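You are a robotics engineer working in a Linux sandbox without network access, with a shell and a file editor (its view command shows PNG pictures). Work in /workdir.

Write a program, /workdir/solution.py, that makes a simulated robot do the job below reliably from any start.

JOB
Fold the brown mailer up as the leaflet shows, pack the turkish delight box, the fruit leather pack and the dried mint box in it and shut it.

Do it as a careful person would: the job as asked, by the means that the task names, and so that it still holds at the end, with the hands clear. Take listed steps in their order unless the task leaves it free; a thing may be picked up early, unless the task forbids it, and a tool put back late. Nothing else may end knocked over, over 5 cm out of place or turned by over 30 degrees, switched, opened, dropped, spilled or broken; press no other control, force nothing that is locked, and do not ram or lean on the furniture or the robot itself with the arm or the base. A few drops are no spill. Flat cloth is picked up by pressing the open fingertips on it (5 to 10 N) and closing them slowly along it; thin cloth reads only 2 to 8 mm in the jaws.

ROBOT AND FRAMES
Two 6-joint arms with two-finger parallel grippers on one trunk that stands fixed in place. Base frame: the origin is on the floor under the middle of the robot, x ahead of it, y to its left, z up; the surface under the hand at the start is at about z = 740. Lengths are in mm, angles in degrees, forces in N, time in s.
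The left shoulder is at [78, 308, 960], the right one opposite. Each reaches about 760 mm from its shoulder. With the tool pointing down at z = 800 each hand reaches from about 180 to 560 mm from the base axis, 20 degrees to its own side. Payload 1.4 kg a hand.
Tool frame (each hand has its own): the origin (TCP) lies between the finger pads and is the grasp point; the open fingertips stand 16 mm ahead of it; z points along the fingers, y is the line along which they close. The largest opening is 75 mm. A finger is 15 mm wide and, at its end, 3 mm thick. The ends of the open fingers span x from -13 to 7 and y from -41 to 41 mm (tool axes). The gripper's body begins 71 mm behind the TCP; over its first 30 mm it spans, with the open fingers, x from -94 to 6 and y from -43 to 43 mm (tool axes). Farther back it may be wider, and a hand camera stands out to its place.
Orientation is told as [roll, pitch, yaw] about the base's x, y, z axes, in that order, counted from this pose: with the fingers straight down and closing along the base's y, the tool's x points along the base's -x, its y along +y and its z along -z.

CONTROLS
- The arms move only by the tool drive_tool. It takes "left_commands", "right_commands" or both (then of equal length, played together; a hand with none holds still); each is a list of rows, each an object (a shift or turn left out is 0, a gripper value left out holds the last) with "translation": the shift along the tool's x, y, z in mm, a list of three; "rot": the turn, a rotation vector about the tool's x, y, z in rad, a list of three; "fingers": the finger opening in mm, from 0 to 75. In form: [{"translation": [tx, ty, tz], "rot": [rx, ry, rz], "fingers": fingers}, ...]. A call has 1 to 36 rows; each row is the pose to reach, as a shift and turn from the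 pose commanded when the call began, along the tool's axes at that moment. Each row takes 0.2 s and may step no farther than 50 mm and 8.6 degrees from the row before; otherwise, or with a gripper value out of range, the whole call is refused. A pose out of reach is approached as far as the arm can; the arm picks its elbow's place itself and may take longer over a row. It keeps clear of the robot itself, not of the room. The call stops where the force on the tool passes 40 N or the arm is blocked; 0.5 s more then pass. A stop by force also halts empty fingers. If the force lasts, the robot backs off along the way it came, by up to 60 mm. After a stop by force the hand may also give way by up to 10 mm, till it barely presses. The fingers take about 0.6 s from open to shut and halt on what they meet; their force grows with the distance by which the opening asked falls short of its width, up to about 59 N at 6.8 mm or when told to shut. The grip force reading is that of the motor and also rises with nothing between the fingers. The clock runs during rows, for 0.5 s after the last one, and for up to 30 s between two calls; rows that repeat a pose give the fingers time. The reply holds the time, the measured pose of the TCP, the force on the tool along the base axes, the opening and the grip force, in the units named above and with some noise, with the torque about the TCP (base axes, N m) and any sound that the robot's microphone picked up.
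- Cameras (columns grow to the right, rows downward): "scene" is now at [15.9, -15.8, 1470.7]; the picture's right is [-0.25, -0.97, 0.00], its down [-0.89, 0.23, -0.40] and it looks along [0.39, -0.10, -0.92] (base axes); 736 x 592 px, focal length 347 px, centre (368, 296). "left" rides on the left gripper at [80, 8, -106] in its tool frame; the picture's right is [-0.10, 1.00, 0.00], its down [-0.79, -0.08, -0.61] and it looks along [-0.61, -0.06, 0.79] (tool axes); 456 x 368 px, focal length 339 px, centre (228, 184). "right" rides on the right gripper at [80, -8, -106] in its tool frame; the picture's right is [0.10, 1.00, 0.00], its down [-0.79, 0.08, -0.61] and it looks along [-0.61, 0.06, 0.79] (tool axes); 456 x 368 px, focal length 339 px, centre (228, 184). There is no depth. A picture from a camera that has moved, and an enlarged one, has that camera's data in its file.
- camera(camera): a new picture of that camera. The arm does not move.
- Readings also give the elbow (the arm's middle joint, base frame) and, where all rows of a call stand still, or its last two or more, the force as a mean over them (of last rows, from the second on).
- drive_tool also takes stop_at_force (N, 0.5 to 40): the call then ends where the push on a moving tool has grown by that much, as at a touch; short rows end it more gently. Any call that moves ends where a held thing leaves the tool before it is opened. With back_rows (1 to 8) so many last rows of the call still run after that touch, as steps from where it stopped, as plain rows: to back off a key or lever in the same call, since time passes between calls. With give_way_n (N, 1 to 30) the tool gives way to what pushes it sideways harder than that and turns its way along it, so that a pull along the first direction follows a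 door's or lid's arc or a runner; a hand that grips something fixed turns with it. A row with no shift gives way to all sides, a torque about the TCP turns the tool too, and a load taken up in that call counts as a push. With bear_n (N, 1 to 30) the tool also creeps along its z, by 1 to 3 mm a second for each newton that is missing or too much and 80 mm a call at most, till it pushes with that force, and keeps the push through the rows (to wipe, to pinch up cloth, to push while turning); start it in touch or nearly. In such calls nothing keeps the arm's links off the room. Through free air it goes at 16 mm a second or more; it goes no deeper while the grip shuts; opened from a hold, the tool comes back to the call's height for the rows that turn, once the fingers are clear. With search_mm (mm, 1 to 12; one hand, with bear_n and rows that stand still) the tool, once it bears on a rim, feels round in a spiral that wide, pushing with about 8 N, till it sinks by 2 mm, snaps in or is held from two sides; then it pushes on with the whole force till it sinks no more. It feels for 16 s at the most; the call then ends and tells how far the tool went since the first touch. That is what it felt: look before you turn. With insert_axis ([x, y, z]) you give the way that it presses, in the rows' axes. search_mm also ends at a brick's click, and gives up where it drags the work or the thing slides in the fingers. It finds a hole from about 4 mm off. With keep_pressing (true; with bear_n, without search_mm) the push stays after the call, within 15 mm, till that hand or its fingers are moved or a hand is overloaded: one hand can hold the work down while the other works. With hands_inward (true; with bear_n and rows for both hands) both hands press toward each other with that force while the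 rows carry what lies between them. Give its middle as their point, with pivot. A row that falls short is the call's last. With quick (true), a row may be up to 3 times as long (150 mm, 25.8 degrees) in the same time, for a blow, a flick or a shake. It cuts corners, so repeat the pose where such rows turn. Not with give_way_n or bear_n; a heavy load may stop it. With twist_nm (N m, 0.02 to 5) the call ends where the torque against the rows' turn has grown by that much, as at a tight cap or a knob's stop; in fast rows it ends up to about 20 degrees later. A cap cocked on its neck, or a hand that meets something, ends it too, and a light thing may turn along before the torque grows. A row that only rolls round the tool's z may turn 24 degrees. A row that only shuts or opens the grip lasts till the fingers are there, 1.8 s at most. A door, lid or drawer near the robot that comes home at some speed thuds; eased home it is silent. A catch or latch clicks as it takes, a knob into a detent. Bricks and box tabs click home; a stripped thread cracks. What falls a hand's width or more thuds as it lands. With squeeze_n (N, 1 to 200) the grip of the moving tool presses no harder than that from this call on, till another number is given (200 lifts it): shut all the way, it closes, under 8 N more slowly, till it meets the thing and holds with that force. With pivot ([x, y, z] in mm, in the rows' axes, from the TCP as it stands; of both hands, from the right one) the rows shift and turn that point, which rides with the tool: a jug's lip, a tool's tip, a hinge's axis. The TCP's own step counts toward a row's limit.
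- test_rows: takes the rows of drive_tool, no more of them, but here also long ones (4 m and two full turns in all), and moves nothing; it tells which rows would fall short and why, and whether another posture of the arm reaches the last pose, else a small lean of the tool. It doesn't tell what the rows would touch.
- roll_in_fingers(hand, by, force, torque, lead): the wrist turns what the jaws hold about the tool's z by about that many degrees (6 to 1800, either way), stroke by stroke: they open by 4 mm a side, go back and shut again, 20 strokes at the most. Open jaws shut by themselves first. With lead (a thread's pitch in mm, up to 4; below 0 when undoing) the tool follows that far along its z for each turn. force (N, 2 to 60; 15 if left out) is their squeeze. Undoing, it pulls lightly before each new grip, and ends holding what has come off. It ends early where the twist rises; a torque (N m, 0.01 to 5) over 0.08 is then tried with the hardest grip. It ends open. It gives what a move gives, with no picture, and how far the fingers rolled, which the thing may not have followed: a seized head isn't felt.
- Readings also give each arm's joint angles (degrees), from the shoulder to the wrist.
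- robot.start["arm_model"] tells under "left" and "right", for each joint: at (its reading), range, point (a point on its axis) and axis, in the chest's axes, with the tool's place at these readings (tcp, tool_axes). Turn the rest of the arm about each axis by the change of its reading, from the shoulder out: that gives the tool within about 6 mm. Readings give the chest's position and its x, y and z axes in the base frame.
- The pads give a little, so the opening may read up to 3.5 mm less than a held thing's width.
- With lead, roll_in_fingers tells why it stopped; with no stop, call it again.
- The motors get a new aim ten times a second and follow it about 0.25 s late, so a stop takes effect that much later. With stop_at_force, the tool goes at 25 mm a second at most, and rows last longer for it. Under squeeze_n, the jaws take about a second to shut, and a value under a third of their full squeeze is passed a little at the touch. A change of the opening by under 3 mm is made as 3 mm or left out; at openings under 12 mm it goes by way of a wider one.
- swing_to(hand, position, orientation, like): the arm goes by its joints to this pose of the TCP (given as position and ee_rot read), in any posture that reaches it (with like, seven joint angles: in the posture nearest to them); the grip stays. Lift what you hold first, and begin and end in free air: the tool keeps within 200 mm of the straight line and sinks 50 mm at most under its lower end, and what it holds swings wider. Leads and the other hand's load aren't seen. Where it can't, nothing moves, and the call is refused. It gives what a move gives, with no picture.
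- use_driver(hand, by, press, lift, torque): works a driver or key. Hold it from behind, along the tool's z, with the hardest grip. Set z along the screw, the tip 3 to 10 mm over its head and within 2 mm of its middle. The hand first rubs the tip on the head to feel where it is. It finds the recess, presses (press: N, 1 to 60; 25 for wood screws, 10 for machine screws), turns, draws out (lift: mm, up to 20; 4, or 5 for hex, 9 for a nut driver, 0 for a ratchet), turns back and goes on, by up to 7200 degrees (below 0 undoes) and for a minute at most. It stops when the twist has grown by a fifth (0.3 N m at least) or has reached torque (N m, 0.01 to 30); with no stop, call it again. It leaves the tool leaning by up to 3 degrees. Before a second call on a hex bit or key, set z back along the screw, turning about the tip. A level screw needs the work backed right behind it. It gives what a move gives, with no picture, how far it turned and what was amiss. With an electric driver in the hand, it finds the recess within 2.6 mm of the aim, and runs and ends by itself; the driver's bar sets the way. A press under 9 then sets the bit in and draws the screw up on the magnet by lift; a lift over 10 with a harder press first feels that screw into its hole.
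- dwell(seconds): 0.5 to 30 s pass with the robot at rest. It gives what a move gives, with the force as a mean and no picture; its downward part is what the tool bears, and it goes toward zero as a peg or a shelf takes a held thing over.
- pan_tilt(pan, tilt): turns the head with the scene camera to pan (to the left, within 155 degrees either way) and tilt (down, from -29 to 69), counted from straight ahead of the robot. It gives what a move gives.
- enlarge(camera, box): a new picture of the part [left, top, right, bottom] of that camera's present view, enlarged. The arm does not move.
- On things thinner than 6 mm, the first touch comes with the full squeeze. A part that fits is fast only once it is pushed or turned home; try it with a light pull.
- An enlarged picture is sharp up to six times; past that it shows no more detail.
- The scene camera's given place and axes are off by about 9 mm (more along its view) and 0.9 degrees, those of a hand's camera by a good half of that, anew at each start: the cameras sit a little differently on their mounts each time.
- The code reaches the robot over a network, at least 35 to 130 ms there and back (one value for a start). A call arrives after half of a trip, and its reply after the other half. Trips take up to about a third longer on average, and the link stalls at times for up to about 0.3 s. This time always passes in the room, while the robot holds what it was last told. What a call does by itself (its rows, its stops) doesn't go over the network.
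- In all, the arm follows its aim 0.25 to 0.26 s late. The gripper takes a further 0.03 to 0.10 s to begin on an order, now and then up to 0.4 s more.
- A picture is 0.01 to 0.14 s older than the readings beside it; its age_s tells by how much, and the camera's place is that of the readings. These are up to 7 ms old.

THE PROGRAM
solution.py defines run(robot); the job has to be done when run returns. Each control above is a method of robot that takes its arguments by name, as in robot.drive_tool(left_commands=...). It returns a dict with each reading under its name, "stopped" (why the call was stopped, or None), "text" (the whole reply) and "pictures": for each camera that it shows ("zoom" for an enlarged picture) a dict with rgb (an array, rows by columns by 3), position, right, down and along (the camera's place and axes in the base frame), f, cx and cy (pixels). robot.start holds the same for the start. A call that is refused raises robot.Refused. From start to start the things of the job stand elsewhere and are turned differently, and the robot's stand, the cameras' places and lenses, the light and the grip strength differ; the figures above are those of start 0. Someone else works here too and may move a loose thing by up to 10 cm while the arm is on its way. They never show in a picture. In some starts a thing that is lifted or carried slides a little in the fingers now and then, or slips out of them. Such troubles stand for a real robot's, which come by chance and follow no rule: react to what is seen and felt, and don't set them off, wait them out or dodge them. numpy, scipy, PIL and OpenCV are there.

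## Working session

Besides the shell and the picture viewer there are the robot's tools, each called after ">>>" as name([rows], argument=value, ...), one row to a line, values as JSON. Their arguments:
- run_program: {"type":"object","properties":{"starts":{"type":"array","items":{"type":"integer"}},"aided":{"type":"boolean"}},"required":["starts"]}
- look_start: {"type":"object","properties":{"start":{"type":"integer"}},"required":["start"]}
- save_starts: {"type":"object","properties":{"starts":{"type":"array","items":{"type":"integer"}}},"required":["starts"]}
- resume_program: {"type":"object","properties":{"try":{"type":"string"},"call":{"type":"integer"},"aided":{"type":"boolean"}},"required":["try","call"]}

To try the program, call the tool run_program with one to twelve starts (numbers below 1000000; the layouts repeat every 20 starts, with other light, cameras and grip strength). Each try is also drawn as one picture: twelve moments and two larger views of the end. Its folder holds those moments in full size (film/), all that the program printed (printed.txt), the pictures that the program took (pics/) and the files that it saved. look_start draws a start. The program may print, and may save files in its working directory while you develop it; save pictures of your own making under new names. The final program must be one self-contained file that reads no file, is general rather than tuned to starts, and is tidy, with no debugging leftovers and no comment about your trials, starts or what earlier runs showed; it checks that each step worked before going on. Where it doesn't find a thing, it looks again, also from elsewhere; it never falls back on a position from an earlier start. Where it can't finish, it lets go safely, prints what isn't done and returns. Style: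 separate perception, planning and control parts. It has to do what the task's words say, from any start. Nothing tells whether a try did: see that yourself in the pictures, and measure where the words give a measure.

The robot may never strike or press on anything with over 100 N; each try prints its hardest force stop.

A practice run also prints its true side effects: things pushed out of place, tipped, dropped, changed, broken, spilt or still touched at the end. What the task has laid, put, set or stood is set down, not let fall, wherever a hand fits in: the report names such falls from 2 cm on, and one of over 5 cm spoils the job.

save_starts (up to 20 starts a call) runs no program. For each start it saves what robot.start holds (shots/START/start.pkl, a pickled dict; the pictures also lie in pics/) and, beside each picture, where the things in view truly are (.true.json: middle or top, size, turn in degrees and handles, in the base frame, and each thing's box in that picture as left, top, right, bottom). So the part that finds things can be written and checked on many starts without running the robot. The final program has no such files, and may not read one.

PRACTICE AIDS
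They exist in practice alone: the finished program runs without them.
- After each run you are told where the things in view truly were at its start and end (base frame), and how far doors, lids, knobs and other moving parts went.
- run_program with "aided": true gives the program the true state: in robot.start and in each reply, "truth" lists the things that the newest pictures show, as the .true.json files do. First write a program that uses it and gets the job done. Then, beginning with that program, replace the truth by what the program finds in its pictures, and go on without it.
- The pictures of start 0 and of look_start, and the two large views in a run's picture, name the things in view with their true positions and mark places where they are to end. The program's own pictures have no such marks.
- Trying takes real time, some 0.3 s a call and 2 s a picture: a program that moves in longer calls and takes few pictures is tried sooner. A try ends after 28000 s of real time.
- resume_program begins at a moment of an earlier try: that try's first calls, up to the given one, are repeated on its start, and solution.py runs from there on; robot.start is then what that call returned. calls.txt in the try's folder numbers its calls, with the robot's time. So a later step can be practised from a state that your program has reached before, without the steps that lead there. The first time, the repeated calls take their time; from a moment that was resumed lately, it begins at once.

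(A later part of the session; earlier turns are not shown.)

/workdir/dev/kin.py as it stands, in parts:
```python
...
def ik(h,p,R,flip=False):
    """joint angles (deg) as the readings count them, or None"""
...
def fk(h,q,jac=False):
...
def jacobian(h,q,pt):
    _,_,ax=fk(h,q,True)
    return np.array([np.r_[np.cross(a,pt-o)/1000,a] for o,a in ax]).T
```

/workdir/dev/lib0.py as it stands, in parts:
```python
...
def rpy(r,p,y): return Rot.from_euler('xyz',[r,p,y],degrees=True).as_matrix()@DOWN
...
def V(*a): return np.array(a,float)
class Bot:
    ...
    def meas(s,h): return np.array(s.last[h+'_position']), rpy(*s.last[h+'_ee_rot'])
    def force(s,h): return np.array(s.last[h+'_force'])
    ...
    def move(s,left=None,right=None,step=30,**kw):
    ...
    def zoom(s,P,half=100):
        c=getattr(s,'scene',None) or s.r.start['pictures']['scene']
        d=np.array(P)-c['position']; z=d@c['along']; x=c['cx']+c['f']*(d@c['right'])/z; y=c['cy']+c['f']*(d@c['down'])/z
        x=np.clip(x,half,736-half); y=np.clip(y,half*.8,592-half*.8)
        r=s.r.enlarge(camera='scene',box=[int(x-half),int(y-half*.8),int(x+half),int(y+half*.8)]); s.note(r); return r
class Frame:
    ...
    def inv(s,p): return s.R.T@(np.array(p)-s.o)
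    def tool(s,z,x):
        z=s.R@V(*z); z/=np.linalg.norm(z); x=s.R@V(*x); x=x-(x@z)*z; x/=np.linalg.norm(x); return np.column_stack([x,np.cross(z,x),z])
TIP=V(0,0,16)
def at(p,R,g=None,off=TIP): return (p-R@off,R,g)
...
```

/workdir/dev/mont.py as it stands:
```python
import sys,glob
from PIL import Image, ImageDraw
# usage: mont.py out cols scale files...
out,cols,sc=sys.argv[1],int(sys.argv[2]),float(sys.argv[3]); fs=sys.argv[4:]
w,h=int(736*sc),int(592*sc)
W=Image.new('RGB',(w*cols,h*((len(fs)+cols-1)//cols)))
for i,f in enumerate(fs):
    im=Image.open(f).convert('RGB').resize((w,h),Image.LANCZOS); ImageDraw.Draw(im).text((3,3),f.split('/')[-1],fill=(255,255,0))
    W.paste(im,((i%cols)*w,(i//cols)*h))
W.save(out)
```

>>> run_program(starts=[7])

```text
start 7: the program ran to its end; ended at 58 s after 45 calls; force stops 0; side effects: chair is still touched; picture: runs/008_start7/film.png
truly, at the start (base frame, mm): brown mailer middle [322.0, -32.0, 741.0], turned -76.0 degrees; turkish delight box middle [512.0, 265.0, 751.0], turned 23.0 degrees; brown mailer inside top [326.0, -31.0, 743.0], turned -76.0 degrees; fruit leather pack middle [563.0, 176.0, 749.0], turned 8.0 degrees; dried mint box middle [366.0, 329.0, 749.0], turned 113.0 degrees; brown mailer right outer wall middle [352.0, -155.0, 741.0], turned to -0.0 degrees (shut 90.0, open 0.0); brown mailer front wall middle [236.0, -53.0, 741.0], turned to 0.0 degrees (shut 90.0, open 0.0); brown mailer back wall middle [409.0, -11.0, 741.0], turned to -0.0 degrees (shut 90.0, open 0.0); brown mailer right front ear middle [265.0, -165.0, 741.0], turned to -0.0 degrees (shut 90.0, open 0.0); brown mailer right back ear middle [435.0, -123.0, 741.0], turned to 0.0 degrees (shut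 90.0, open 0.0); brown mailer right wall top middle [361.0, -189.0, 741.0], turned to 0.0 degrees (shut 90.0, open 0.0); brown mailer right inner wall middle [369.0, -224.0, 741.0], turned to 0.0 degrees (shut 90.0, open 0.0); brown mailer left outer wall middle [293.0, 90.0, 741.0], turned to -0.0 degrees (shut 90.0, open 0.0); brown mailer left inner wall middle [276.0, 159.0, 741.0], turned to 0.0 degrees (shut 90.0, open 0.0); brown mailer left front ear middle [210.0, 59.0, 741.0], turned to -0.0 degrees (shut 90.0, open 0.0); brown mailer left back ear middle [380.0, 100.0, 741.0], turned to 0.0 degrees (shut 90.0, open 0.0)
truly, at the end (base frame, mm): brown mailer middle [322.0, -32.0, 741.0], turned -76.0 degrees; turkish delight box middle [512.0, 265.0, 751.0], turned 23.0 degrees; brown mailer inside top [326.0, -31.0, 743.0], turned -76.0 degrees; fruit leather pack middle [563.0, 176.0, 749.0], turned 8.0 degrees; dried mint box middle [366.0, 329.0, 749.0], turned 113.0 degrees; brown mailer right inner wall middle [369.0, -224.0, 741.0], turned to 0.0 degrees (shut 90.0, open 0.0); brown mailer right wall top middle [361.0, -189.0, 741.0], turned to 0.0 degrees (shut 90.0, open 0.0); brown mailer right outer wall middle [352.0, -155.0, 741.0], turned to -0.0 degrees (shut 90.0, open 0.0); brown mailer right back ear middle [435.0, -123.0, 741.0], turned to 0.0 degrees (shut 90.0, open 0.0); brown mailer right front ear middle [265.0, -165.0, 741.0], turned to -0.0 degrees (shut 90.0, open 0.0); brown mailer right lid wing middle [519.0, -93.0, 741.0], turned to 0.0 degrees (shut 90.0, open 0.0); brown mailer back wall middle [409.0, -11.0, 741.0], turned to -0.0 degrees (shut 90.0, open 0.0); brown mailer left inner wall middle [276.0, 159.0, 741.0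], turned to 0.0 degrees (shut 90.0, open 0.0); brown mailer front wall middle [236.0, -53.0, 741.0], turned to 0.0 degrees (shut 90.0, open 0.0); brown mailer lid middle [494.0, 10.0, 741.0], turned to -0.0 degrees (shut 90.0, open 0.0); brown mailer left wall top middle [284.0, 125.0, 741.0], turned to 0.0 degrees (shut 90.0, open 0.0)
truly, parts that move: brown mailer right outer wall turns from 90 (shut) to 0 (open) degrees: -0 at the start, -0 to -0 on the way, -0 at the end; brown mailer front wall turns from 90 (shut) to 0 (open) degrees: 0 at the start, 0 to 0 on the way, 0 at the end; brown mailer back wall turns from 90 (shut) to 0 (open) degrees: -0 at the start, -0 to -0 on the way, -0 at the end; brown mailer right front ear turns from 90 (shut) to 0 (open) degrees: -0 at the start, -0 to -0 on the way, -0 at the end; brown mailer right back ear turns from 90 (shut) to 0 (open) degrees: 0 at the start, 0 to 0 on the way, 0 at the end; brown mailer right wall top turns from 90 (shut) to 0 (open) degrees: 0 at the start, 0 to 0 on the way, 0 at the end; brown mailer right inner wall turns from 90 (shut) to 0 (open) degrees: 0 at the start, 0 to 0 on the way, 0 at the end; brown mailer left outer wall turns from 90 (shut) to 0 (open) degrees: -0 at the start, -0 to -0 on the way, -0 at the end
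STOP stopped in row 4 (right hand): the arm was blocked (forearm on something outside); the commanded pose is now the measured one
STOP stopped in row 3 (right hand): the arm was blocked; the commanded pose is now the measured one
STOP stopped in row 3 (right hand): the arm was blocked (forearm on something outside); the commanded pose is now the measured one
STOP stopped in row 3 (right hand): the arm was blocked; the commanded pose is now the measured one
STOP stopped in row 3 (right hand): the arm was blocked; the commanded pose is now the measured one
STOP stopped in row 16 (right hand): the arm was blocked (forearm on something outside); the commanded pose is now the measured one
STOP stopped in row 4 (right hand): the arm was blocked (forearm on something outside); the commanded pose is now the measured one
STOP stopped in row 4 (right hand): the arm was blocked; the commanded pose is now the measured one
STOP stopped in row 4 (right hand): the arm was blocked (forearm on something outside); the commanded pose is now the measured one
STOP stopped in row 5 (right hand): the arm was blocked; the commanded pose is now the measured one
STOP stopped in row 5 (right hand): the arm was blocked (forearm on something outside); the commanded pose is now the measured one
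STOP stopped in row 5 (right hand): the arm was blocked; the commanded pose is now the measured one
STOP stopped in row 6 (right hand): the arm was blocked (forearm on something outside); the commanded pose is now the measured one
STOP stopped in row 4 (right hand): the arm was blocked (forearm on something outside); the commanded pose is now the measured one
STOP stopped in row 5 (right hand): the arm was blocked (forearm on something outside); the commanded pose is now the measured one
```

```bash
cd /workdir; cat > tmp/t.py <<'EOF'
exec(open('dev/lib0.py').read()); exec(open('dev/kin.py').read())
np.set_printoptions(precision=2)
L=pickle.load(open('runs/008_start7/log.pkl','rb')); print(len(L))
A=[];B=[]
for c,r in L[1:]:
    h='right'; p=np.array(r[h+'_position']); R=rpy(*r[h+'_ee_rot']); q=ik(h,p,R); qc=ik(h,*c[h])
    F=np.array(r.get(h+'_mean force',r[h+'_force'])); tau=jacobian(h,q,p).T@np.r_[F,r[h+'_wrist_torque']]
    print((p+R@TIP),(q-qc),F,tau); A.append(np.radians(q-qc)); B.append(tau)
A=np.array(A[:11]);B=np.array(B[:11])
print([(np.polyfit(A[:,i],B[:,i],1)) for i in range(6)])
EOF
python3 tmp/t.py | cut -c1-150 | (head -22; tail -1); python3 dev/mont.py tmp/a.png 2 0.8 runs/008_start7/film/0[47]*.png
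```

```text
30
[ 398.   -330.04  781.3 ] [ 0.22 -0.55  0.59 -0.08  0.5   0.12] [-1.1  0.9 -1. ] [ 0.26  0.5   0.6   0.23 -0.14  0.05]
[ 400.21 -329.44  753.  ] [ 0.33 -0.75  0.43 -0.11  0.47  0.13] [ 0.8  1.  -0.2] [ 0.34 -0.1  -0.28 -0.2  -0.16  0.06]
[ 399.96 -329.64  739.5 ] [ 0.3  -0.85  0.23  0.38  0.48  0.1 ] [-1.  -0.8  2.3] [-0.31 -0.57  0.02  0.31  0.14 -0.03]
[ 400.06 -329.84  738.7 ] [ 0.26 -2.17 -0.01  1.94  0.48  0.16] [-1.6  0.4  6.4] [ 0.11 -1.7  -0.27  0.69 -0.01 -0.  ]
[ 400.14 -329.81  738.  ] [ 0.24 -3.98 -0.76  4.91  0.41  0.14] [-1.2 -0.5 15.1] [-0.22 -4.54 -1.68  1.02  0.16 -0.02]
[ 400.55 -330.06  738.53] [ 0.06 -3.52 -0.62  7.51  0.46 -0.04] [-3.9  0.8 13.2] [ 0.12 -3.48 -0.3   1.67 -0.02  0.07]
[ 400.25 -327.23  738.01] [-0.9  -3.31 -1.86  5.96  1.95 -0.9 ] [-0.9 -2.5 16.1] [-0.93 -5.09 -2.1   0.88  0.52 -0.08]
[ 399.26 -329.99  738.31] [ 0.44 -3.77 -2.07  3.79  0.55  0.35] [ 0.8  0.5 17.2] [ 0.2  -5.53 -2.81  0.55  0.    0.  ]
[ 399.76 -331.73  737.71] [ 0.85 -3.73 -1.    5.47 -2.34  0.85] [-2.1  3.  15. ] [ 0.97 -4.41 -1.3   1.19 -0.55  0.14]
[ 400.21 -328.96  737.7 ] [-0.39 -3.41 -1.62  5.83 -1.14 -0.29] [-1.9  0.9 16.7] [ 0.22 -5.05 -1.72  1.18 -0.16  0.08]
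[ 399.29 -328.    776.3 ] [-0.02  0.69 -0.11 -0.13 -0.67 -0.12] [ 0.  -0.8 -0.3] [-0.26  0.08  0.02 -0.03  0.15 -0.05]
[ 422.34 -304.03  737.28] [ 4.47 -3.82 -0.5   3.16  0.17  0.12] [-1.6  2.1  6.3] [ 0.77 -1.66 -0.02  0.95 -0.65  0.22]
[ 421.89 -302.98  737.73] [ 2.18 -3.23 -2.4   2.24 -1.34  0.24] [ 3.2 -4.7 13.4] [-1.68 -5.22 -3.24  0.05 -0.44  0.19]
[ 419.96 -304.67  737.95] [ 3.93 -3.52 -2.05 -0.64 -3.55  1.51] [ 3.5 -0.8 10.5] [-0.26 -4.2  -2.76 -0.16 -0.85  0.23]
[ 419.43 -307.07  737.34] [ 5.02 -3.92  0.29  0.11 -3.82  1.43] [0.2 4.9 4.3] [ 1.71 -1.21 -0.16  0.52 -1.05  0.32]
[ 420.58 -305.92  737.4 ] [ 3.19 -2.98 -1.77  1.88 -3.31  0.39] [ 3.8 -0.6 10.4] [-0.15 -4.21 -2.71 -0.06 -0.91  0.23]
[ 385.02 -306.11  769.16] [ 3.03  2.71  0.12  1.92 -0.52  0.23] [ 3.3  1.1 -1.5] [ 0.42 -0.05 -0.87 -0.74 -0.26  0.  ]
[ 399.16 -332.73  780.89] [-0.39  0.07 -0.55  0.99  0.19  0.13] [ 1.5  0.  -0.6] [ 0.06 -0.02 -0.44 -0.29  0.02 -0.04]
[ 399.18 -332.16  752.42] [-0.25 -0.6   0.11  0.44  0.26 -0.02] [ 0.6 -0.5 -0.5] [-0.15  0.05 -0.17 -0.12  0.09 -0.01]
[ 398.64 -332.34  741.52] [-0.35 -1.38 -0.04  1.56  0.16 -0.1 ] [-2.8  0.2  8.8] [-0.   -2.16 -0.44  0.35 -0.28  0.07]
[ 398.74 -331.71  740.77] [-0.53 -3.08 -0.35  3.71 -0.38 -0.15] [-4.7 -0.8 13.5] [-0.4  -3.29 -0.6   0.56 -0.23  0.1 ]
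```

View /workdir/tmp/a.png

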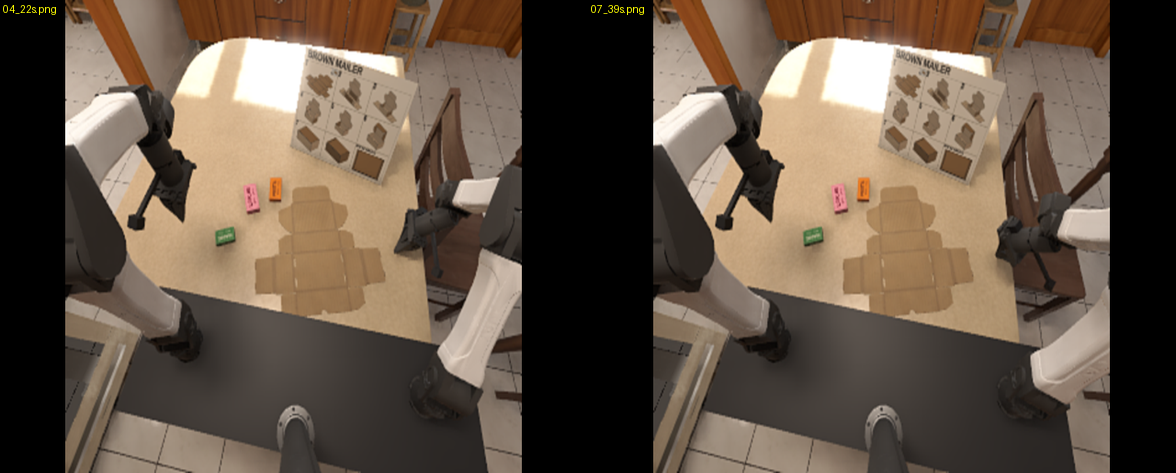

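```bash
cd /workdir; cat >> dev/kin.py <<'EOF'
KJ=np.array([80,80,80,11,11,11.])
def atf(h,tip,R,F,g=None,off=None):
    off=TIP if off is None else off
    p=tip-R@off; q=ik(h,p,R)
    if q is None: print('NO IK',h,tip); return (p,R,g)
    dq=np.degrees(jacobian(h,q,tip)[:3].T@np.array(F,float)/KJ)
    return (*fk(h,q+dq),g)
def tipof(b,h,off=None):
    p,R=b.meas(h); return p+R@(TIP if off is None else off)
EOF
cat > dev/e3.py <<'EOF'
def run(robot):
    b=Bot(robot); M=Frame(b.truth['brown mailer'])
    def look(P,h=60,tag=''):
        T={t['name']:t for t in b.zoom(P,h)['truth']}; print(tag,M.inv(tipof(b,'right')),M.R.T@b.force('right'),'ear',T['brown mailer right back ear']['now'],T['brown mailer back wall']['now'])
    RL=M.tool((0.2,0,-1),(0,-1,0)); R0=M.tool((0,0,-1),(0,-1,0)); RR=M.tool((-1,0,-1),(0,-1,0))
    v=84; F=lambda *a: M.R@V(*a)
    b.move(left=[at(M.P(-20,20,150),RL,0),at(M.P(-20,20,25),RL,0)],right=[at(M.P(156,v,150),R0,0),at(M.P(156,v,25),R0,0)])
    b.move(left=[at(M.P(-20,20,3),RL),atf('left',M.P(-20,20,3),RL,F(0,0,-12))],right=[atf('right',M.P(156,v,0),R0,F(0,0,-2)),atf('right',M.P(144,v,0),R0,F(-5,0,-2))],step=8)
    Z=M.P(90,v,20); look(Z,tag='edge')
    def arc(a):
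        t=np.radians(a); e=V(np.cos(t),0,np.sin(t)); n=V(-e[2],0,e[0]); return atf('right',M.P(*(V(92,v,-2)+52*e)),R0,F(*(-4*e+n*min(2,a/8))))
    b.move(right=[arc(a) for a in range(5,41,5)],step=5); look(Z,tag='lifted')
    b.move(right=[at(M.P(160,v,30),R0),at(M.P(160,v,0),RR),at(M.P(130,v,0),RR)],step=10);  look(Z,tag='under')
    P=lambda a: at(M.P(90+36*np.cos(np.radians(a)),v,-1+36*np.sin(np.radians(a))),RR)
    for a in (50,70,90,110,130,150,170,190):
        b.move(right=[P(x) for x in range(20,a+1,10)]+[P(a),P(a)],step=8); look(Z,tag=f'a={a}')
        b.move(right=[P(x) for x in range(a-10,9,-15)],step=15); look(Z,tag='   free')
    robot.dwell(seconds=20); look(Z)
EOF
cat dev/lib0.py dev/kin.py dev/e3.py > solution.py
```

```text
(no output)
```

>>> run_program(starts=[7], aided=true)

```text
start 7: the program ran to its end; ended at 78 s after 41 calls; force stops 0; side effects: parcel is still touched; picture: runs/009_start7/film.png
truly, at the start (base frame, mm): brown mailer middle [322.0, -32.0, 741.0], turned -76.0 degrees; turkish delight box middle [512.0, 265.0, 751.0], turned 23.0 degrees; brown mailer inside top [326.0, -31.0, 743.0], turned -76.0 degrees; fruit leather pack middle [563.0, 176.0, 749.0], turned 8.0 degrees; dried mint box middle [366.0, 329.0, 749.0], turned 113.0 degrees; brown mailer right outer wall middle [352.0, -155.0, 741.0], turned to -0.0 degrees (shut 90.0, open 0.0); brown mailer front wall middle [236.0, -53.0, 741.0], turned to 0.0 degrees (shut 90.0, open 0.0); brown mailer back wall middle [409.0, -11.0, 741.0], turned to -0.0 degrees (shut 90.0, open 0.0); brown mailer right front ear middle [265.0, -165.0, 741.0], turned to -0.0 degrees (shut 90.0, open 0.0); brown mailer right back ear middle [435.0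, -123.0, 741.0], turned to 0.0 degrees (shut 90.0, open 0.0); brown mailer right wall top middle [361.0, -189.0, 741.0], turned to 0.0 degrees (shut 90.0, open 0.0); brown mailer right inner wall middle [369.0, -224.0, 741.0], turned to 0.0 degrees (shut 90.0, open 0.0); brown mailer left outer wall middle [293.0, 90.0, 741.0], turned to -0.0 degrees (shut 90.0, open 0.0); brown mailer left inner wall middle [276.0, 159.0, 741.0], turned to 0.0 degrees (shut 90.0, open 0.0); brown mailer left front ear middle [210.0, 59.0, 741.0], turned to -0.0 degrees (shut 90.0, open 0.0); brown mailer left back ear middle [380.0, 100.0, 741.0], turned to 0.0 degrees (shut 90.0, open 0.0)
truly, at the end (base frame, mm): brown mailer middle [322.0, -32.0, 741.0], turned -76.0 degrees; turkish delight box middle [512.0, 265.0, 751.0], turned 23.0 degrees; brown mailer inside top [326.0, -31.0, 743.0], turned -76.0 degrees; fruit leather pack middle [563.0, 176.0, 749.0], turned 8.0 degrees; dried mint box middle [366.0, 329.0, 749.0], turned 113.0 degrees; brown mailer right back ear middle [428.0, -96.0, 767.0], turned to 95.3 degrees (shut 90.0, open 0.0); brown mailer back wall middle [409.0, -10.0, 741.0], turned to -0.0 degrees (shut 90.0, open 0.0); brown mailer right outer wall middle [352.0, -154.0, 742.0], turned to 0.0 degrees (shut 90.0, open 0.0); brown mailer right wall top middle [361.0, -189.0, 742.0], turned to -0.0 degrees (shut 90.0, open 0.0); brown mailer right lid wing middle [519.0, -92.0, 742.0], turned to 0.0 degrees (shut 90.0, open 0.0); brown mailer left outer wall middle [292.0, 91.0, 741.0], turned to 0.0 degrees (shut 90.0, open 0.0); brown mailer right inner wall middle [369.0, -223.0, 742.0], turned to -0.0 degrees (shut 90.0, open 0.0); brown mailer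 left back ear middle [380.0, 101.0, 742.0], turned to 0.0 degrees (shut 90.0, open 0.0); brown mailer front wall middle [236.0, -53.0, 742.0], turned to 0.0 degrees (shut 90.0, open 0.0); brown mailer left wall top middle [284.0, 126.0, 741.0], turned to -0.0 degrees (shut 90.0, open 0.0); brown mailer left front ear middle [210.0, 59.0, 742.0], turned to 0.0 degrees (shut 90.0, open 0.0)
truly, parts that move: brown mailer right outer wall turns from 90 (shut) to 0 (open) degrees: -0 at the start, -0 to -0 on the way, 0 at the end; brown mailer front wall turns from 90 (shut) to 0 (open) degrees: 0 at the start, 0 to 0 on the way, 0 at the end; brown mailer back wall turns from 90 (shut) to 0 (open) degrees: -0 at the start, -0 to -0 on the way, -0 at the end; brown mailer right front ear turns from 90 (shut) to 0 (open) degrees: -0 at the start, -0 to -0 on the way, -0 at the end; brown mailer right back ear turns from 90 (shut) to 0 (open) degrees: 0 at the start, 0 to 172 on the way, 95.3 at the end; brown mailer right wall top turns from 90 (shut) to 0 (open) degrees: 0 at the start, 0 to 0 on the way, -0 at the end; brown mailer right inner wall turns from 90 (shut) to 0 (open) degrees: 0 at the start, 0 to 0 on the way, -0 at the end; brown mailer left outer wall turns from 90 (shut) to 0 (open) degrees: -0 at the start, -0 to -0 on the way, 0 at the end
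edge [140.1  83.8   0.5] [4.7 1.5 2.4] ear -0.0 0.0
lifted [133.   83.5  27.1] [4.9 0.5 0.6] ear 30.2 0.0
under [135.9  85.1  -0.2] [2.8 1.5 0.5] ear 9.9 0.0
a=50 [119.6  84.8  24.1] [1.6 1.2 0.9] ear 43.2 0.0
   free [126.5  83.8   7. ] [ 0.3 -1.1  0.8] ear 26.7 0.0
a=70 [108.1  83.9  28.3] [ 3.2  1.6 -1.1] ear 57.0 0.0
   free [124.7  82.8   9.5] [-0.4 -2.3  0.8] ear 30.8 0.0
a=90 [96.7 84.2 30.6] [0.7 1.5 0. ] ear 76.3 0.0
   free [123.4  83.2  10.1] [ 0.1 -0.5  0.1] ear 37.7 0.0
a=110 [83.6 83.6 29.3] [ 1.6  0.9 -0.7] ear 99.6 0.0
   free [125.3  82.9   6.4] [ 0.1 -0.7  1.7] ear 50.4 0.0
a=130 [71.9 84.1 24.9] [ 0.9 -0.8  1. ] ear 122.9 0.0
   free [122.8  83.9   9.3] [ 0.  -0.8  0. ] ear 63.1 0.0
a=150 [63.  84.9 19.6] [2.  0.1 0.6] ear 142.0 0.0
   free [122.7  84.5  12.1] [-0.2 -0.6  0.5] ear 74.2 0.0
a=170 [57.3 86.1 10.1] [1.4 0.4 1. ] ear 164.3 -0.0
   free [124.1  83.5   8.7] [-0.7 -0.8  0.4] ear 86.8 0.0
a=190 [54.1 85.3  6. ] [ 2.4 -0.5  4. ] ear 172.0 -0.0
   free [122.8  82.5  11.9] [-0.1 -0.3  0.4] ear 95.3 -0.0
 [122.8  82.5  11.9] [-0.1 -0.3  0.4] ear 95.3 -0.0
```

```bash
cd /workdir; cat > dev/rect.py <<'EOF'
import numpy as np, cv2, pickle
def rect(c,x0,x1,y0,y1,res,z=741):
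    xs=np.arange(x1,x0,-res); ys=np.arange(y1,y0,-res); X,Y=np.meshgrid(xs,ys,indexing='ij')
    d=np.stack([X,Y,np.full_like(X,z)],-1)-c['position']; w=d@c['along']
    return cv2.remap(c['rgb'],(c['cx']+c['f']*(d@c['right'])/w).astype('f4'),(c['cy']+c['f']*(d@c['down'])/w).astype('f4'),cv2.INTER_LINEAR)
if __name__=='__main__':
    T=[]
    for s in range(20):
        c=pickle.load(open(f'shots/{s}/start.pkl','rb'))['pictures']['scene']
        im=rect(c,100.,1000.,-650.,550.,3.5).copy()
        P=lambda x,y:(int((550-y)/3.5),int((1000-x)/3.5))
        x0=350
        cv2.polylines(im,[np.array([P(x0-122,-142),P(x0-57,-142),P(x0-57,-229),P(x0+57,-229),P(x0+200,-137),P(x0+288,-77),P(x0+288,77),P(x0+200,137),P(x0+57,229),P(x0-57,229),P(x0-57,142),P(x0-122,142)])],True,(0,0,255),1)
        cv2.putText(im,str(s),(3,15),0,0.5,(255,255,0),2); T.append(im)
    W=np.vstack([np.hstack(T[i*5:i*5+5]) for i in range(4)]); cv2.imwrite('tmp/a.png',W[:,:,::-1])
EOF
python3 dev/rect.py
```

```text
(no output)
```

View /workdir/tmp/a.png

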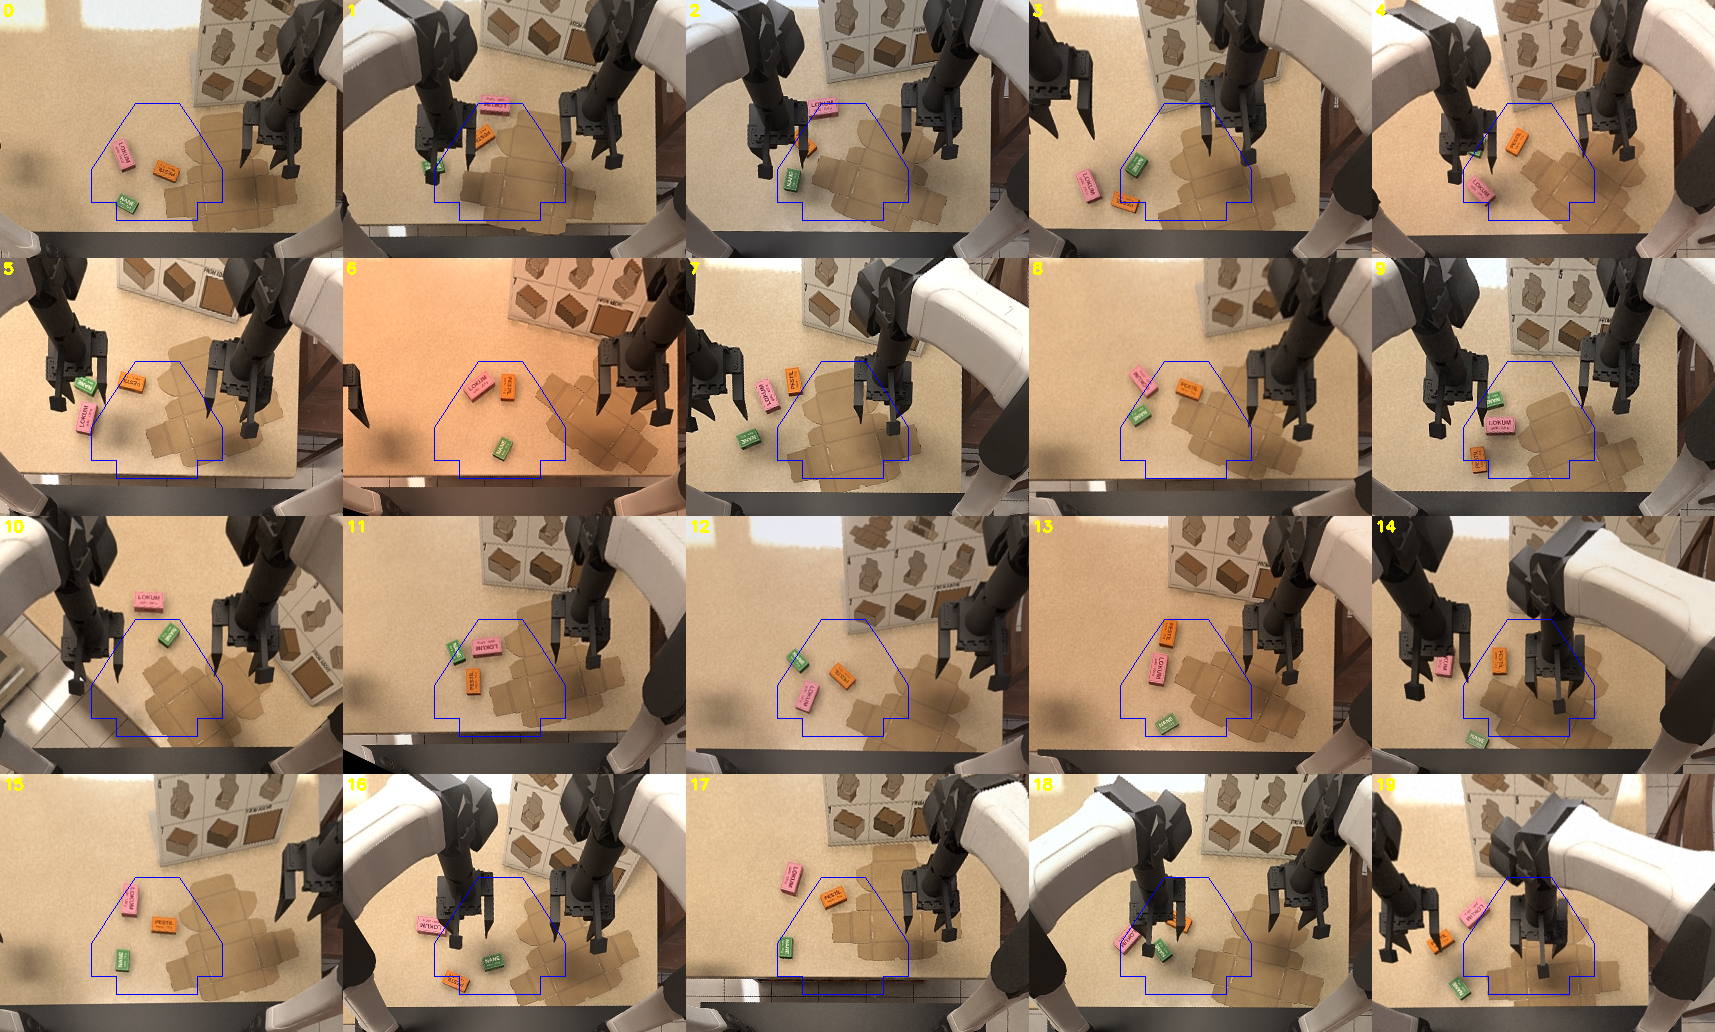

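```bash
cd /workdir; cat > dev/io.py <<'EOF'
import json,cv2,numpy as np
def loadpic(f):
    c={k:(np.array(v) if isinstance(v,list) else v) for k,v in json.load(open(f[:-4]+'.json')).items()}; c['rgb']=cv2.imread(f)[:,:,::-1].copy(); return c
def proj(c,P):
    d=np.asarray(P,float)-c['position']; w=d@c['along']; return np.stack([c['cx']+c['f']*(d@c['right'])/w,c['cy']+c['f']*(d@c['down'])/w],-1)
EOF
cat > tmp/t.py <<'EOF'
exec(open('dev/lib0.py').read()); exec(open('dev/io.py').read())
M=Frame({'yaw':-108,'centre':[331,-126]})
res=0.3; us=np.arange(-20,250,res); vs=np.arange(310,-140,-res); U,W=np.meshgrid(us,vs)
P=M.o+np.stack([U,W,np.full_like(U,3)],-1)@M.R.T
out=None
for n in (8,11,10):
    c=loadpic(f'runs/002_start2/pics/{n:03d}_zoom.png'); px=proj(c,P).astype('f4')
    im=cv2.remap(c['rgb'],px[...,0],px[...,1],cv2.INTER_CUBIC)
    if out is None: out=im
    else: m=(px[...,0]>1)&(px[...,0]<734)&(px[...,1]>1)&(px[...,1]<590); out[m]=im[m]
out=np.clip((out.astype(float)-70)*2,0,255).astype('u1')
for u in range(0,250,20):
    x=int((u+20)/res); cv2.putText(out,str(u),(x,12),0,.4,(0,0,255))
    for v in range(-140,310,20): y=int((310-v)/res); out[max(y-1,0):y+1,x-1:x+1]=(0,0,255)
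for v in range(-120,310,20): cv2.putText(out,str(v),(0,int((310-v)/res)),0,.4,(0,0,255))
cv2.imwrite('tmp/a.png',out[:,:,::-1])
EOF
python3 tmp/t.py
```

```text
(no output)
```

View /workdir/tmp/a.png

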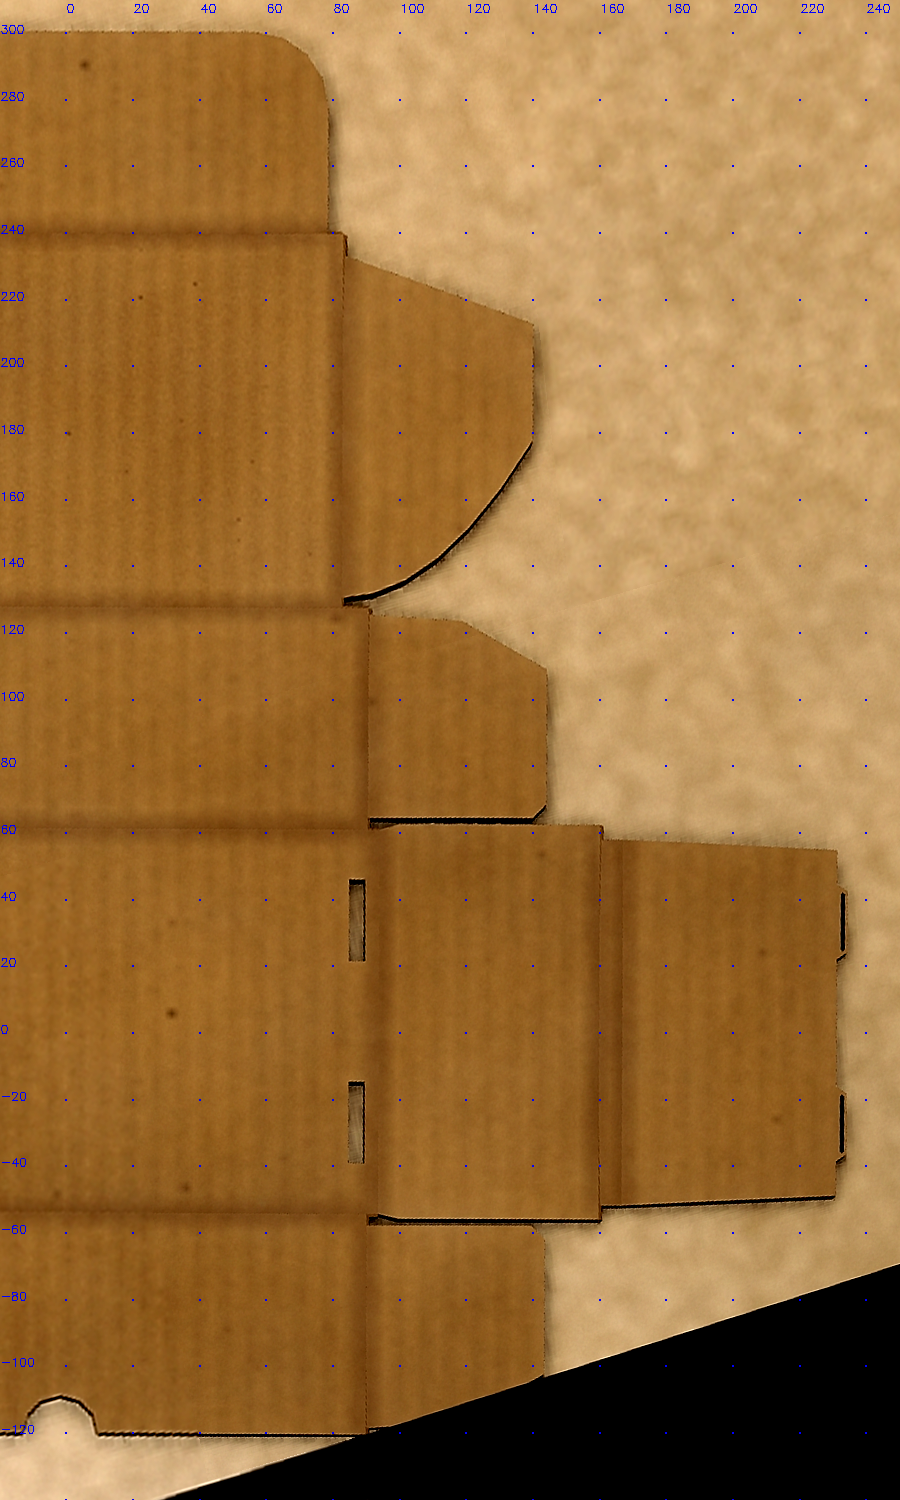

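```bash
cd /workdir
cat > dev/c_control.py <<'EOF'
import numpy as np
from collections import namedtuple
from scipy.spatial.transform import Rotation

HANDS = ('left', 'right')
SIDE = {'left': -1, 'right': 1}
OTHER = {'left': 'right', 'right': 'left'}
UP = np.array([0., 0., 1.])


def vec(*a):
    return np.array(a, float)


def unit(a):
    a = np.asarray(a, float)
    return a / np.linalg.norm(a)


def turn(axis, deg):
    return Rotation.from_rotvec(unit(axis) * np.radians(deg)).as_matrix()


def rotvec(m):
    return Rotation.from_matrix(m).as_rotvec()


def sin(deg):
    return np.sin(np.radians(deg))


def cos(deg):
    return np.cos(np.radians(deg))


def tool_axes(along, camera_side):
    """Tool orientation from the way the fingers point and the side its camera is on."""
    z = unit(along)
    x = unit(np.asarray(camera_side, float) - np.dot(camera_side, z) * z)
    return np.column_stack([x, np.cross(z, x), z])


# ---------------------------------------------------------------- kinematics

UPPER_ARM, FOREARM, WRIST_LINK, ELBOW_BEND = 264.0, 252.2, 74.0, 13.76
TIP = vec(0, 0, 16)                     # fingertips in the tool frame
WRIST = vec(-44.1, 0, -166.3)           # wrist centre in the tool frame
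POINTING_DOWN = np.diag([-1., 1., -1.])
JOINT_RANGE = np.array([[-148, 173], [-88, 118], [24, 175], [-88, 88], [2, 178], [-118, 118]], float)
JOINT_STIFFNESS = vec(80, 80, 80, 11, 11, 11)          # N m / rad
JOINT_DEAD_BAND = vec(.3, .65, .45, .4, .4, .1)        # degrees lost to friction


def shoulder(hand):
    return vec(60, -300 * SIDE[hand], 960)


def inverse(hand, tip, rot):
    """Joint angles that put the fingertips at tip, or None out of reach."""
    s = SIDE[hand]
    wrist = tip + rot @ (WRIST - TIP) - shoulder(hand)
    swing = np.degrees(np.arctan2(wrist[1], wrist[0]))
    out, across = vec(cos(swing), sin(swing), 0), vec(-sin(swing), cos(swing), 0)
    z = rot[:, 2]
    link = unit(z - (z @ across) * across)
    joint = wrist - WRIST_LINK * link
    r, h = joint @ out - 20, joint[2]
    d = np.hypot(r, h)
    if d >= UPPER_ARM + FOREARM:
        return None
    lift = 90 - np.degrees(np.arctan2(h, r) + np.arccos((UPPER_ARM ** 2 + d * d - FOREARM ** 2) / (2 * UPPER_ARM * d)))
    elbow = 180 + ELBOW_BEND - np.degrees(np.arccos((UPPER_ARM ** 2 + FOREARM ** 2 - d * d) / (2 * UPPER_ARM * FOREARM)))
    pitch = 180 - np.degrees(np.arctan2(link @ out, -link[2])) - lift - elbow
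    yaw = 90 - s * np.degrees(np.arctan2(z @ across, z @ link))
    x0 = np.cross(across, link)
    roll = s * np.degrees(np.arctan2(rot[:, 0] @ np.cross(z, x0), rot[:, 0] @ x0))
    return vec(s * swing, lift, elbow, pitch, yaw, roll)


def forward(hand, q):
    """Fingertip place, tool orientation and the fingertips' Jacobian (m / rad)."""
    s = SIDE[hand]
    out, across = vec(cos(s * q[0]), sin(s * q[0]), 0), vec(-sin(s * q[0]), cos(s * q[0]), 0)

    def link(deg):
        return sin(deg) * out + cos(deg) * UP
    base = shoulder(hand)
    lift = base + 20 * out
    elbow = lift + UPPER_ARM * link(q[1])
    pitch = elbow + FOREARM * link(q[1] + q[2] - ELBOW_BEND)
    last = link(q[1] + q[2] + q[3])
    wrist = pitch + WRIST_LINK * last
    z = cos(s * (90 - q[4])) * last + sin(s * (90 - q[4])) * across
    x0 = np.cross(across, last)
    x = cos(s * q[5]) * x0 + sin(s * q[5]) * np.cross(z, x0)
    rot = np.column_stack([x, np.cross(z, x), z])
    tip = wrist - rot @ (WRIST - TIP)
    axes = [(base, s * UP), (lift, across), (elbow, across), (pitch, across), (wrist, s * x0), (wrist, s * z)]
    return tip, rot, np.column_stack([np.cross(a, tip - o) / 1000 for o, a in axes])


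def joint_margin(hand, tip, rot):
    q = inverse(hand, tip, rot)
    return -90. if q is None else min((q - JOINT_RANGE[:, 0]).min(), (JOINT_RANGE[:, 1] - q).min())


def reachable(hand, tip, rot, margin=4):
    """The orientation, leaned outward as little as the arm needs to reach tip."""
    across = np.cross(tip - shoulder(hand), UP)
    for lean in np.arange(0, 60, .5):
        leaned = turn(across, lean) @ rot
        if joint_margin(hand, tip, leaned) >= margin:
            return leaned
    raise Failure('a place is out of reach of the %s hand: %s' % (hand, np.round(tip)))


# ------------------------------------------------------------------- control

class Failure(Exception):
    """A step that could not be done."""


Way = namedtuple('Way', 'tip rot grip force', defaults=(None, None, (0, 0, 0)))
Way.__doc__ = 'Where the fingertips shall be, the tool orientation, the opening and the force to exert there.'


class Arms:
    """Moves the fingertips along paths, aiming off by what friction and the wanted force bend the soft joints."""

    def __init__(self, robot):
        self.robot = robot
        self.reading = robot.start
        self.aim, self.goal, self.drift = {}, {}, {}
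        for hand in HANDS:
            self.restart(hand)

    def restart(self, hand):
        self.aim[hand] = self.pose(hand)
        self.goal[hand] = Way(*self.pose(hand), self.goal[hand].grip if hand in self.goal else self.width(hand), np.zeros(3))
        self.drift[hand] = np.zeros(6)

    def pose(self, hand):
        rot = Rotation.from_euler('xyz', self.reading[hand + '_ee_rot'], degrees=True).as_matrix() @ POINTING_DOWN
        return np.array(self.reading[hand + '_position']) + rot @ TIP, rot

    def tip(self, hand):
        return self.pose(hand)[0]

    def width(self, hand):
        return float(np.clip(self.reading[hand + '_gripper_width'], 0, 75))

    def force(self, hand):
        return np.array(self.reading.get(hand + '_mean force', self.reading[hand + '_force']))

    def _steps(self, hand, path, step):
        steps, a = [], self.goal[hand]
        for b in path:
            b = Way(np.asarray(b.tip, float), a.rot if b.rot is None else b.rot,
                    a.grip if b.grip is None else b.grip, np.asarray(b.force, float))
            spin = rotvec(a.rot.T @ b.rot)
            n = int(np.ceil(max(1, np.linalg.norm(b.tip - a.tip) / step, np.linalg.norm(b.force - a.force) / (1 + step / 6),
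                                np.degrees(np.linalg.norm(spin)) / min(7, 2 + step / 3), abs(b.grip - a.grip) / 25)))
            for t in np.arange(1, n + 1) / n:
                steps.append(Way(a.tip + t * (b.tip - a.tip), a.rot @ Rotation.from_rotvec(t * spin).as_matrix(),
                                 a.grip + t * (b.grip - a.grip), a.force + t * (b.force - a.force)))
            a = b
        return steps

    def _aims(self, hand, steps):
        last = self.goal[hand]
        before = inverse(hand, last.tip, reachable(hand, last.tip, last.rot, 0 if joint_margin(hand, last.tip, last.rot) < 0 else 4))
        aims, drift, (tip0, rot0) = [], self.drift[hand], self.aim[hand]
        for way in steps:
            q = inverse(hand, way.tip, reachable(hand, way.tip, way.rot))
            drift = np.clip(drift + 3 * (q - before), -JOINT_DEAD_BAND, JOINT_DEAD_BAND)
            before = q
            bend = np.degrees(forward(hand, q)[2].T @ way.force / JOINT_STIFFNESS)
            tip, rot, _ = forward(hand, np.clip(q + drift + bend, JOINT_RANGE[:, 0] - [0, 0, 6, 0, 0, 0], JOINT_RANGE[:, 1]))
            spin = rotvec(rot0.T @ rot)
            n = int(np.ceil(max(1, np.linalg.norm(tip - tip0) / 46, np.degrees(np.linalg.norm(spin)) / 8.3)))
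            for t in np.arange(1, n + 1) / n:
                aims.append((tip0 + t * (tip - tip0), rot0 @ Rotation.from_rotvec(t * spin).as_matrix(), way, drift))
            tip0, rot0 = tip, rot
        return aims

    def move(self, paths, step=35, rest=0, **options):
        """Play {hand: [Way, ...]} at up to step mm a row, then rest for so many rows."""
        aims = {hand: self._aims(hand, self._steps(hand, path, step)) for hand, path in paths.items()}
        count = max(len(a) for a in aims.values()) + rest
        for first in range(0, count, 36):
            rows, ends = {}, {}
            for hand, a in aims.items():
                tip0, rot0 = self.aim[hand]
                chunk = [a[min(i, len(a) - 1)] for i in range(first, min(first + 36, count))]
                rows[hand + '_commands'] = [
                    {'translation': (rot0.T @ (tip - rot @ TIP - tip0) + TIP).tolist(),
                     'rot': rotvec(rot0.T @ rot).tolist(), 'fingers': float(way.grip)} for tip, rot, way, _ in chunk]
                ends[hand] = chunk[-1]
            self.reading = self.robot.drive_tool(**rows, **options)
            for hand, (tip, rot, way, drift) in ends.items():
                self.aim[hand], self.goal[hand], self.drift[hand] = (tip, rot), way, drift
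            self.after(ends)
        return self.reading

    def after(self, ends):
        text = self.reading['text']
        if self.reading['stopped'] or 'short' in text:
            print('!!!', self.reading['stopped'], text.split('time_s')[0])
            for hand in ends:
                self.restart(hand)
            raise Failure('stopped')
        extra = [l for l in text.split('\n') if not l.startswith(('left', 'right', 'chest', 'head', 'time'))]
        if extra: print('   >>', extra)
EOF
cat > dev/d_aid.py <<'EOF'
import pickle
np.set_printoptions(precision=1, suppress=True, linewidth=200)
class Frame:
    def __init__(s,x,y,yaw):
        s.R=turn(UP,yaw); s.o=vec(x,y,740)
    def P(s,u,v,z): return s.o+s.R@vec(u,v,z)
    def inv(s,p): return s.R.T@(np.array(p)-s.o)
    def tool(s,z,x): return s.R@tool_axes(z,x)
    def way(s,p,rot=None,grip=None,force=(0,0,0)): return Way(s.P(*p),rot,grip,s.R@vec(*force))
SHORT={'front wall':'F','back wall':'B','lid':'lid','tuck flap':'tuck'}
class Aid:
    def __init__(s,robot,arms):
        s.robot=robot; s.arms=arms; s.T={}; s.cam=None; s.note(robot.start)
    def note(s,r):
        s.new={t['name']:t for t in r.get('truth',[])}; s.T.update(s.new)
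        if 'scene' in r.get('pictures',{}): s.cam=r['pictures']['scene']
    def frame(s):
        if 'brown mailer' not in s.T: s.note(s.robot.camera(camera='scene'))
        t=s.T['brown mailer']; return Frame(t['centre'][0],t['centre'][1],t['yaw'])
    def look(s,tag='',P=(0,20,50),half=120,hands=HANDS):
        if s.cam is None: s.note(s.robot.camera(camera='scene'))
        c=s.cam; M=s.frame(); d=M.P(*P)-c['position']; z=d@c['along']; x=c['cx']+c['f']*(d@c['right'])/z; y=c['cy']+c['f']*(d@c['down'])/z
        x=np.clip(x,half,736-half); y=np.clip(y,half*.8,592-half*.8)
        s.note(s.robot.enlarge(camera='scene',box=[int(x-half),int(y-half*.8),int(x+half),int(y+half*.8)])); M=s.frame()
        A={SHORT.get(n[13:],''.join(w[0] for w in n[13:].split())):round(t['now']) for n,t in sorted(s.new.items()) if 'now' in t and abs(t['now'])>0.6}
        m=s.T['brown mailer']
        print(f"[{tag}]",' '.join(f'{k}={v}' for k,v in A.items()),'|',m['centre'],m['yaw'],m['tilt'],'|',*[f"{h[0]}:{M.inv(s.arms.tip(h))} e{M.R.T@(s.arms.tip(h)-s.arms.goal[h].tip)} F{-M.R.T@s.arms.force(h)}" for h in hands])
        return M
EOF
cat > dev/f_fold.py <<'EOF'
def lean(M,hand,side=0,back=0,camera='out'):
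    """tool leaning to its own side and toward the robot by so many degrees"""
    s=SIDE[hand]; z=vec(-s*np.tan(np.radians(side)),np.tan(np.radians(back)),-1)
    return M.tool(z,(s,0,0) if camera=='out' else (0,-1,0))
def hold(A,M,hand,u,v,rot,force=14):
    A.move({hand:[M.way((u,v,130),rot,0),M.way((u,v,15))]})
    A.move({hand:[M.way((u,v,3)),M.way((u,v,3),force=(0,0,-force))]},step=10)
def lift_edge(A,M,hand,hinge,out,length,rot,deg=40,push=4.5,twist=2):
    hinge=vec(*hinge,0); out=vec(*out,0); P=hinge+out*(length+16)
    A.move({hand:[M.way(P+20*UP,rot,0)]})
    path=[M.way(P),M.way(P,force=-1.5*UP),M.way(hinge+out*(length+3),force=-1.5*UP-out*1.5),M.way(hinge+out*(length+3),force=-1.5*UP-out*(push+1))]
    for a in np.arange(4,deg+1,4):
        e=cos(a)*out+sin(a)*UP; n=cos(a)*UP-sin(a)*out
        path.append(M.way(hinge+3*out+length*e-2*UP,force=-push*e+n*min(twist,a/8)))
    A.move({hand:path},step=6)
    return hinge+3*out+length*e
def back_wall(A,D,M):
    h='right'
    A.move({'left':[M.way((-45,-15,130),lean(M,'left',30,20),0)],h:[M.way((160,84,130),lean(M,h,0,10,'front'),0)]})
    hold(A,M,'left',-45,-15,lean(M,'left',30,20))
    p=lift_edge(A,M,h,(90,84),(1,0),52,lean(M,h,0,10,'front'),40); D.look('ear',hands=[h])
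    R=lambda el,yaw: M.tool((-cos(el)*cos(yaw),cos(el)*sin(yaw),-sin(el)),(0,-1,0))
    A.move({h:[M.way((160,90,25)),M.way((165,100,20),R(30,0))]},step=15)
    A.move({h:[M.way((155,100,3)),M.way((150,100,3),force=(0,0,-1)),M.way((105,100,3),force=(-2,0,-1))]},step=8); D.look('under',hands=[h])
    W=lambda a,u=78,r=45: (u,56.5+r*cos(a)+5*sin(a),1.5+r*sin(a)-5*cos(a))
    A.move({h:[M.way((92,100,3),force=(-3,0,0)),M.way(W(15,85),force=(-2,0,1)),M.way(W(25),force=(-1,0,1))]},step=5); D.look('25',hands=[h])
    for seg in ((35,45,55),(65,75,85,95),(105,115)):
        A.move({h:[M.way(W(a),R(30,-a/10),force=vec(0,-sin(a),cos(a))*(.8+a/50)) for a in seg]},step=8); D.look(seg[-1],hands=[h])
def run(robot):
    A=Arms(robot); D=Aid(robot,A); M=D.frame()
    back_wall(A,D,M)
EOF
cat dev/c_control.py dev/d_aid.py dev/f_fold.py > solution.py
```

```text
(no output)
```

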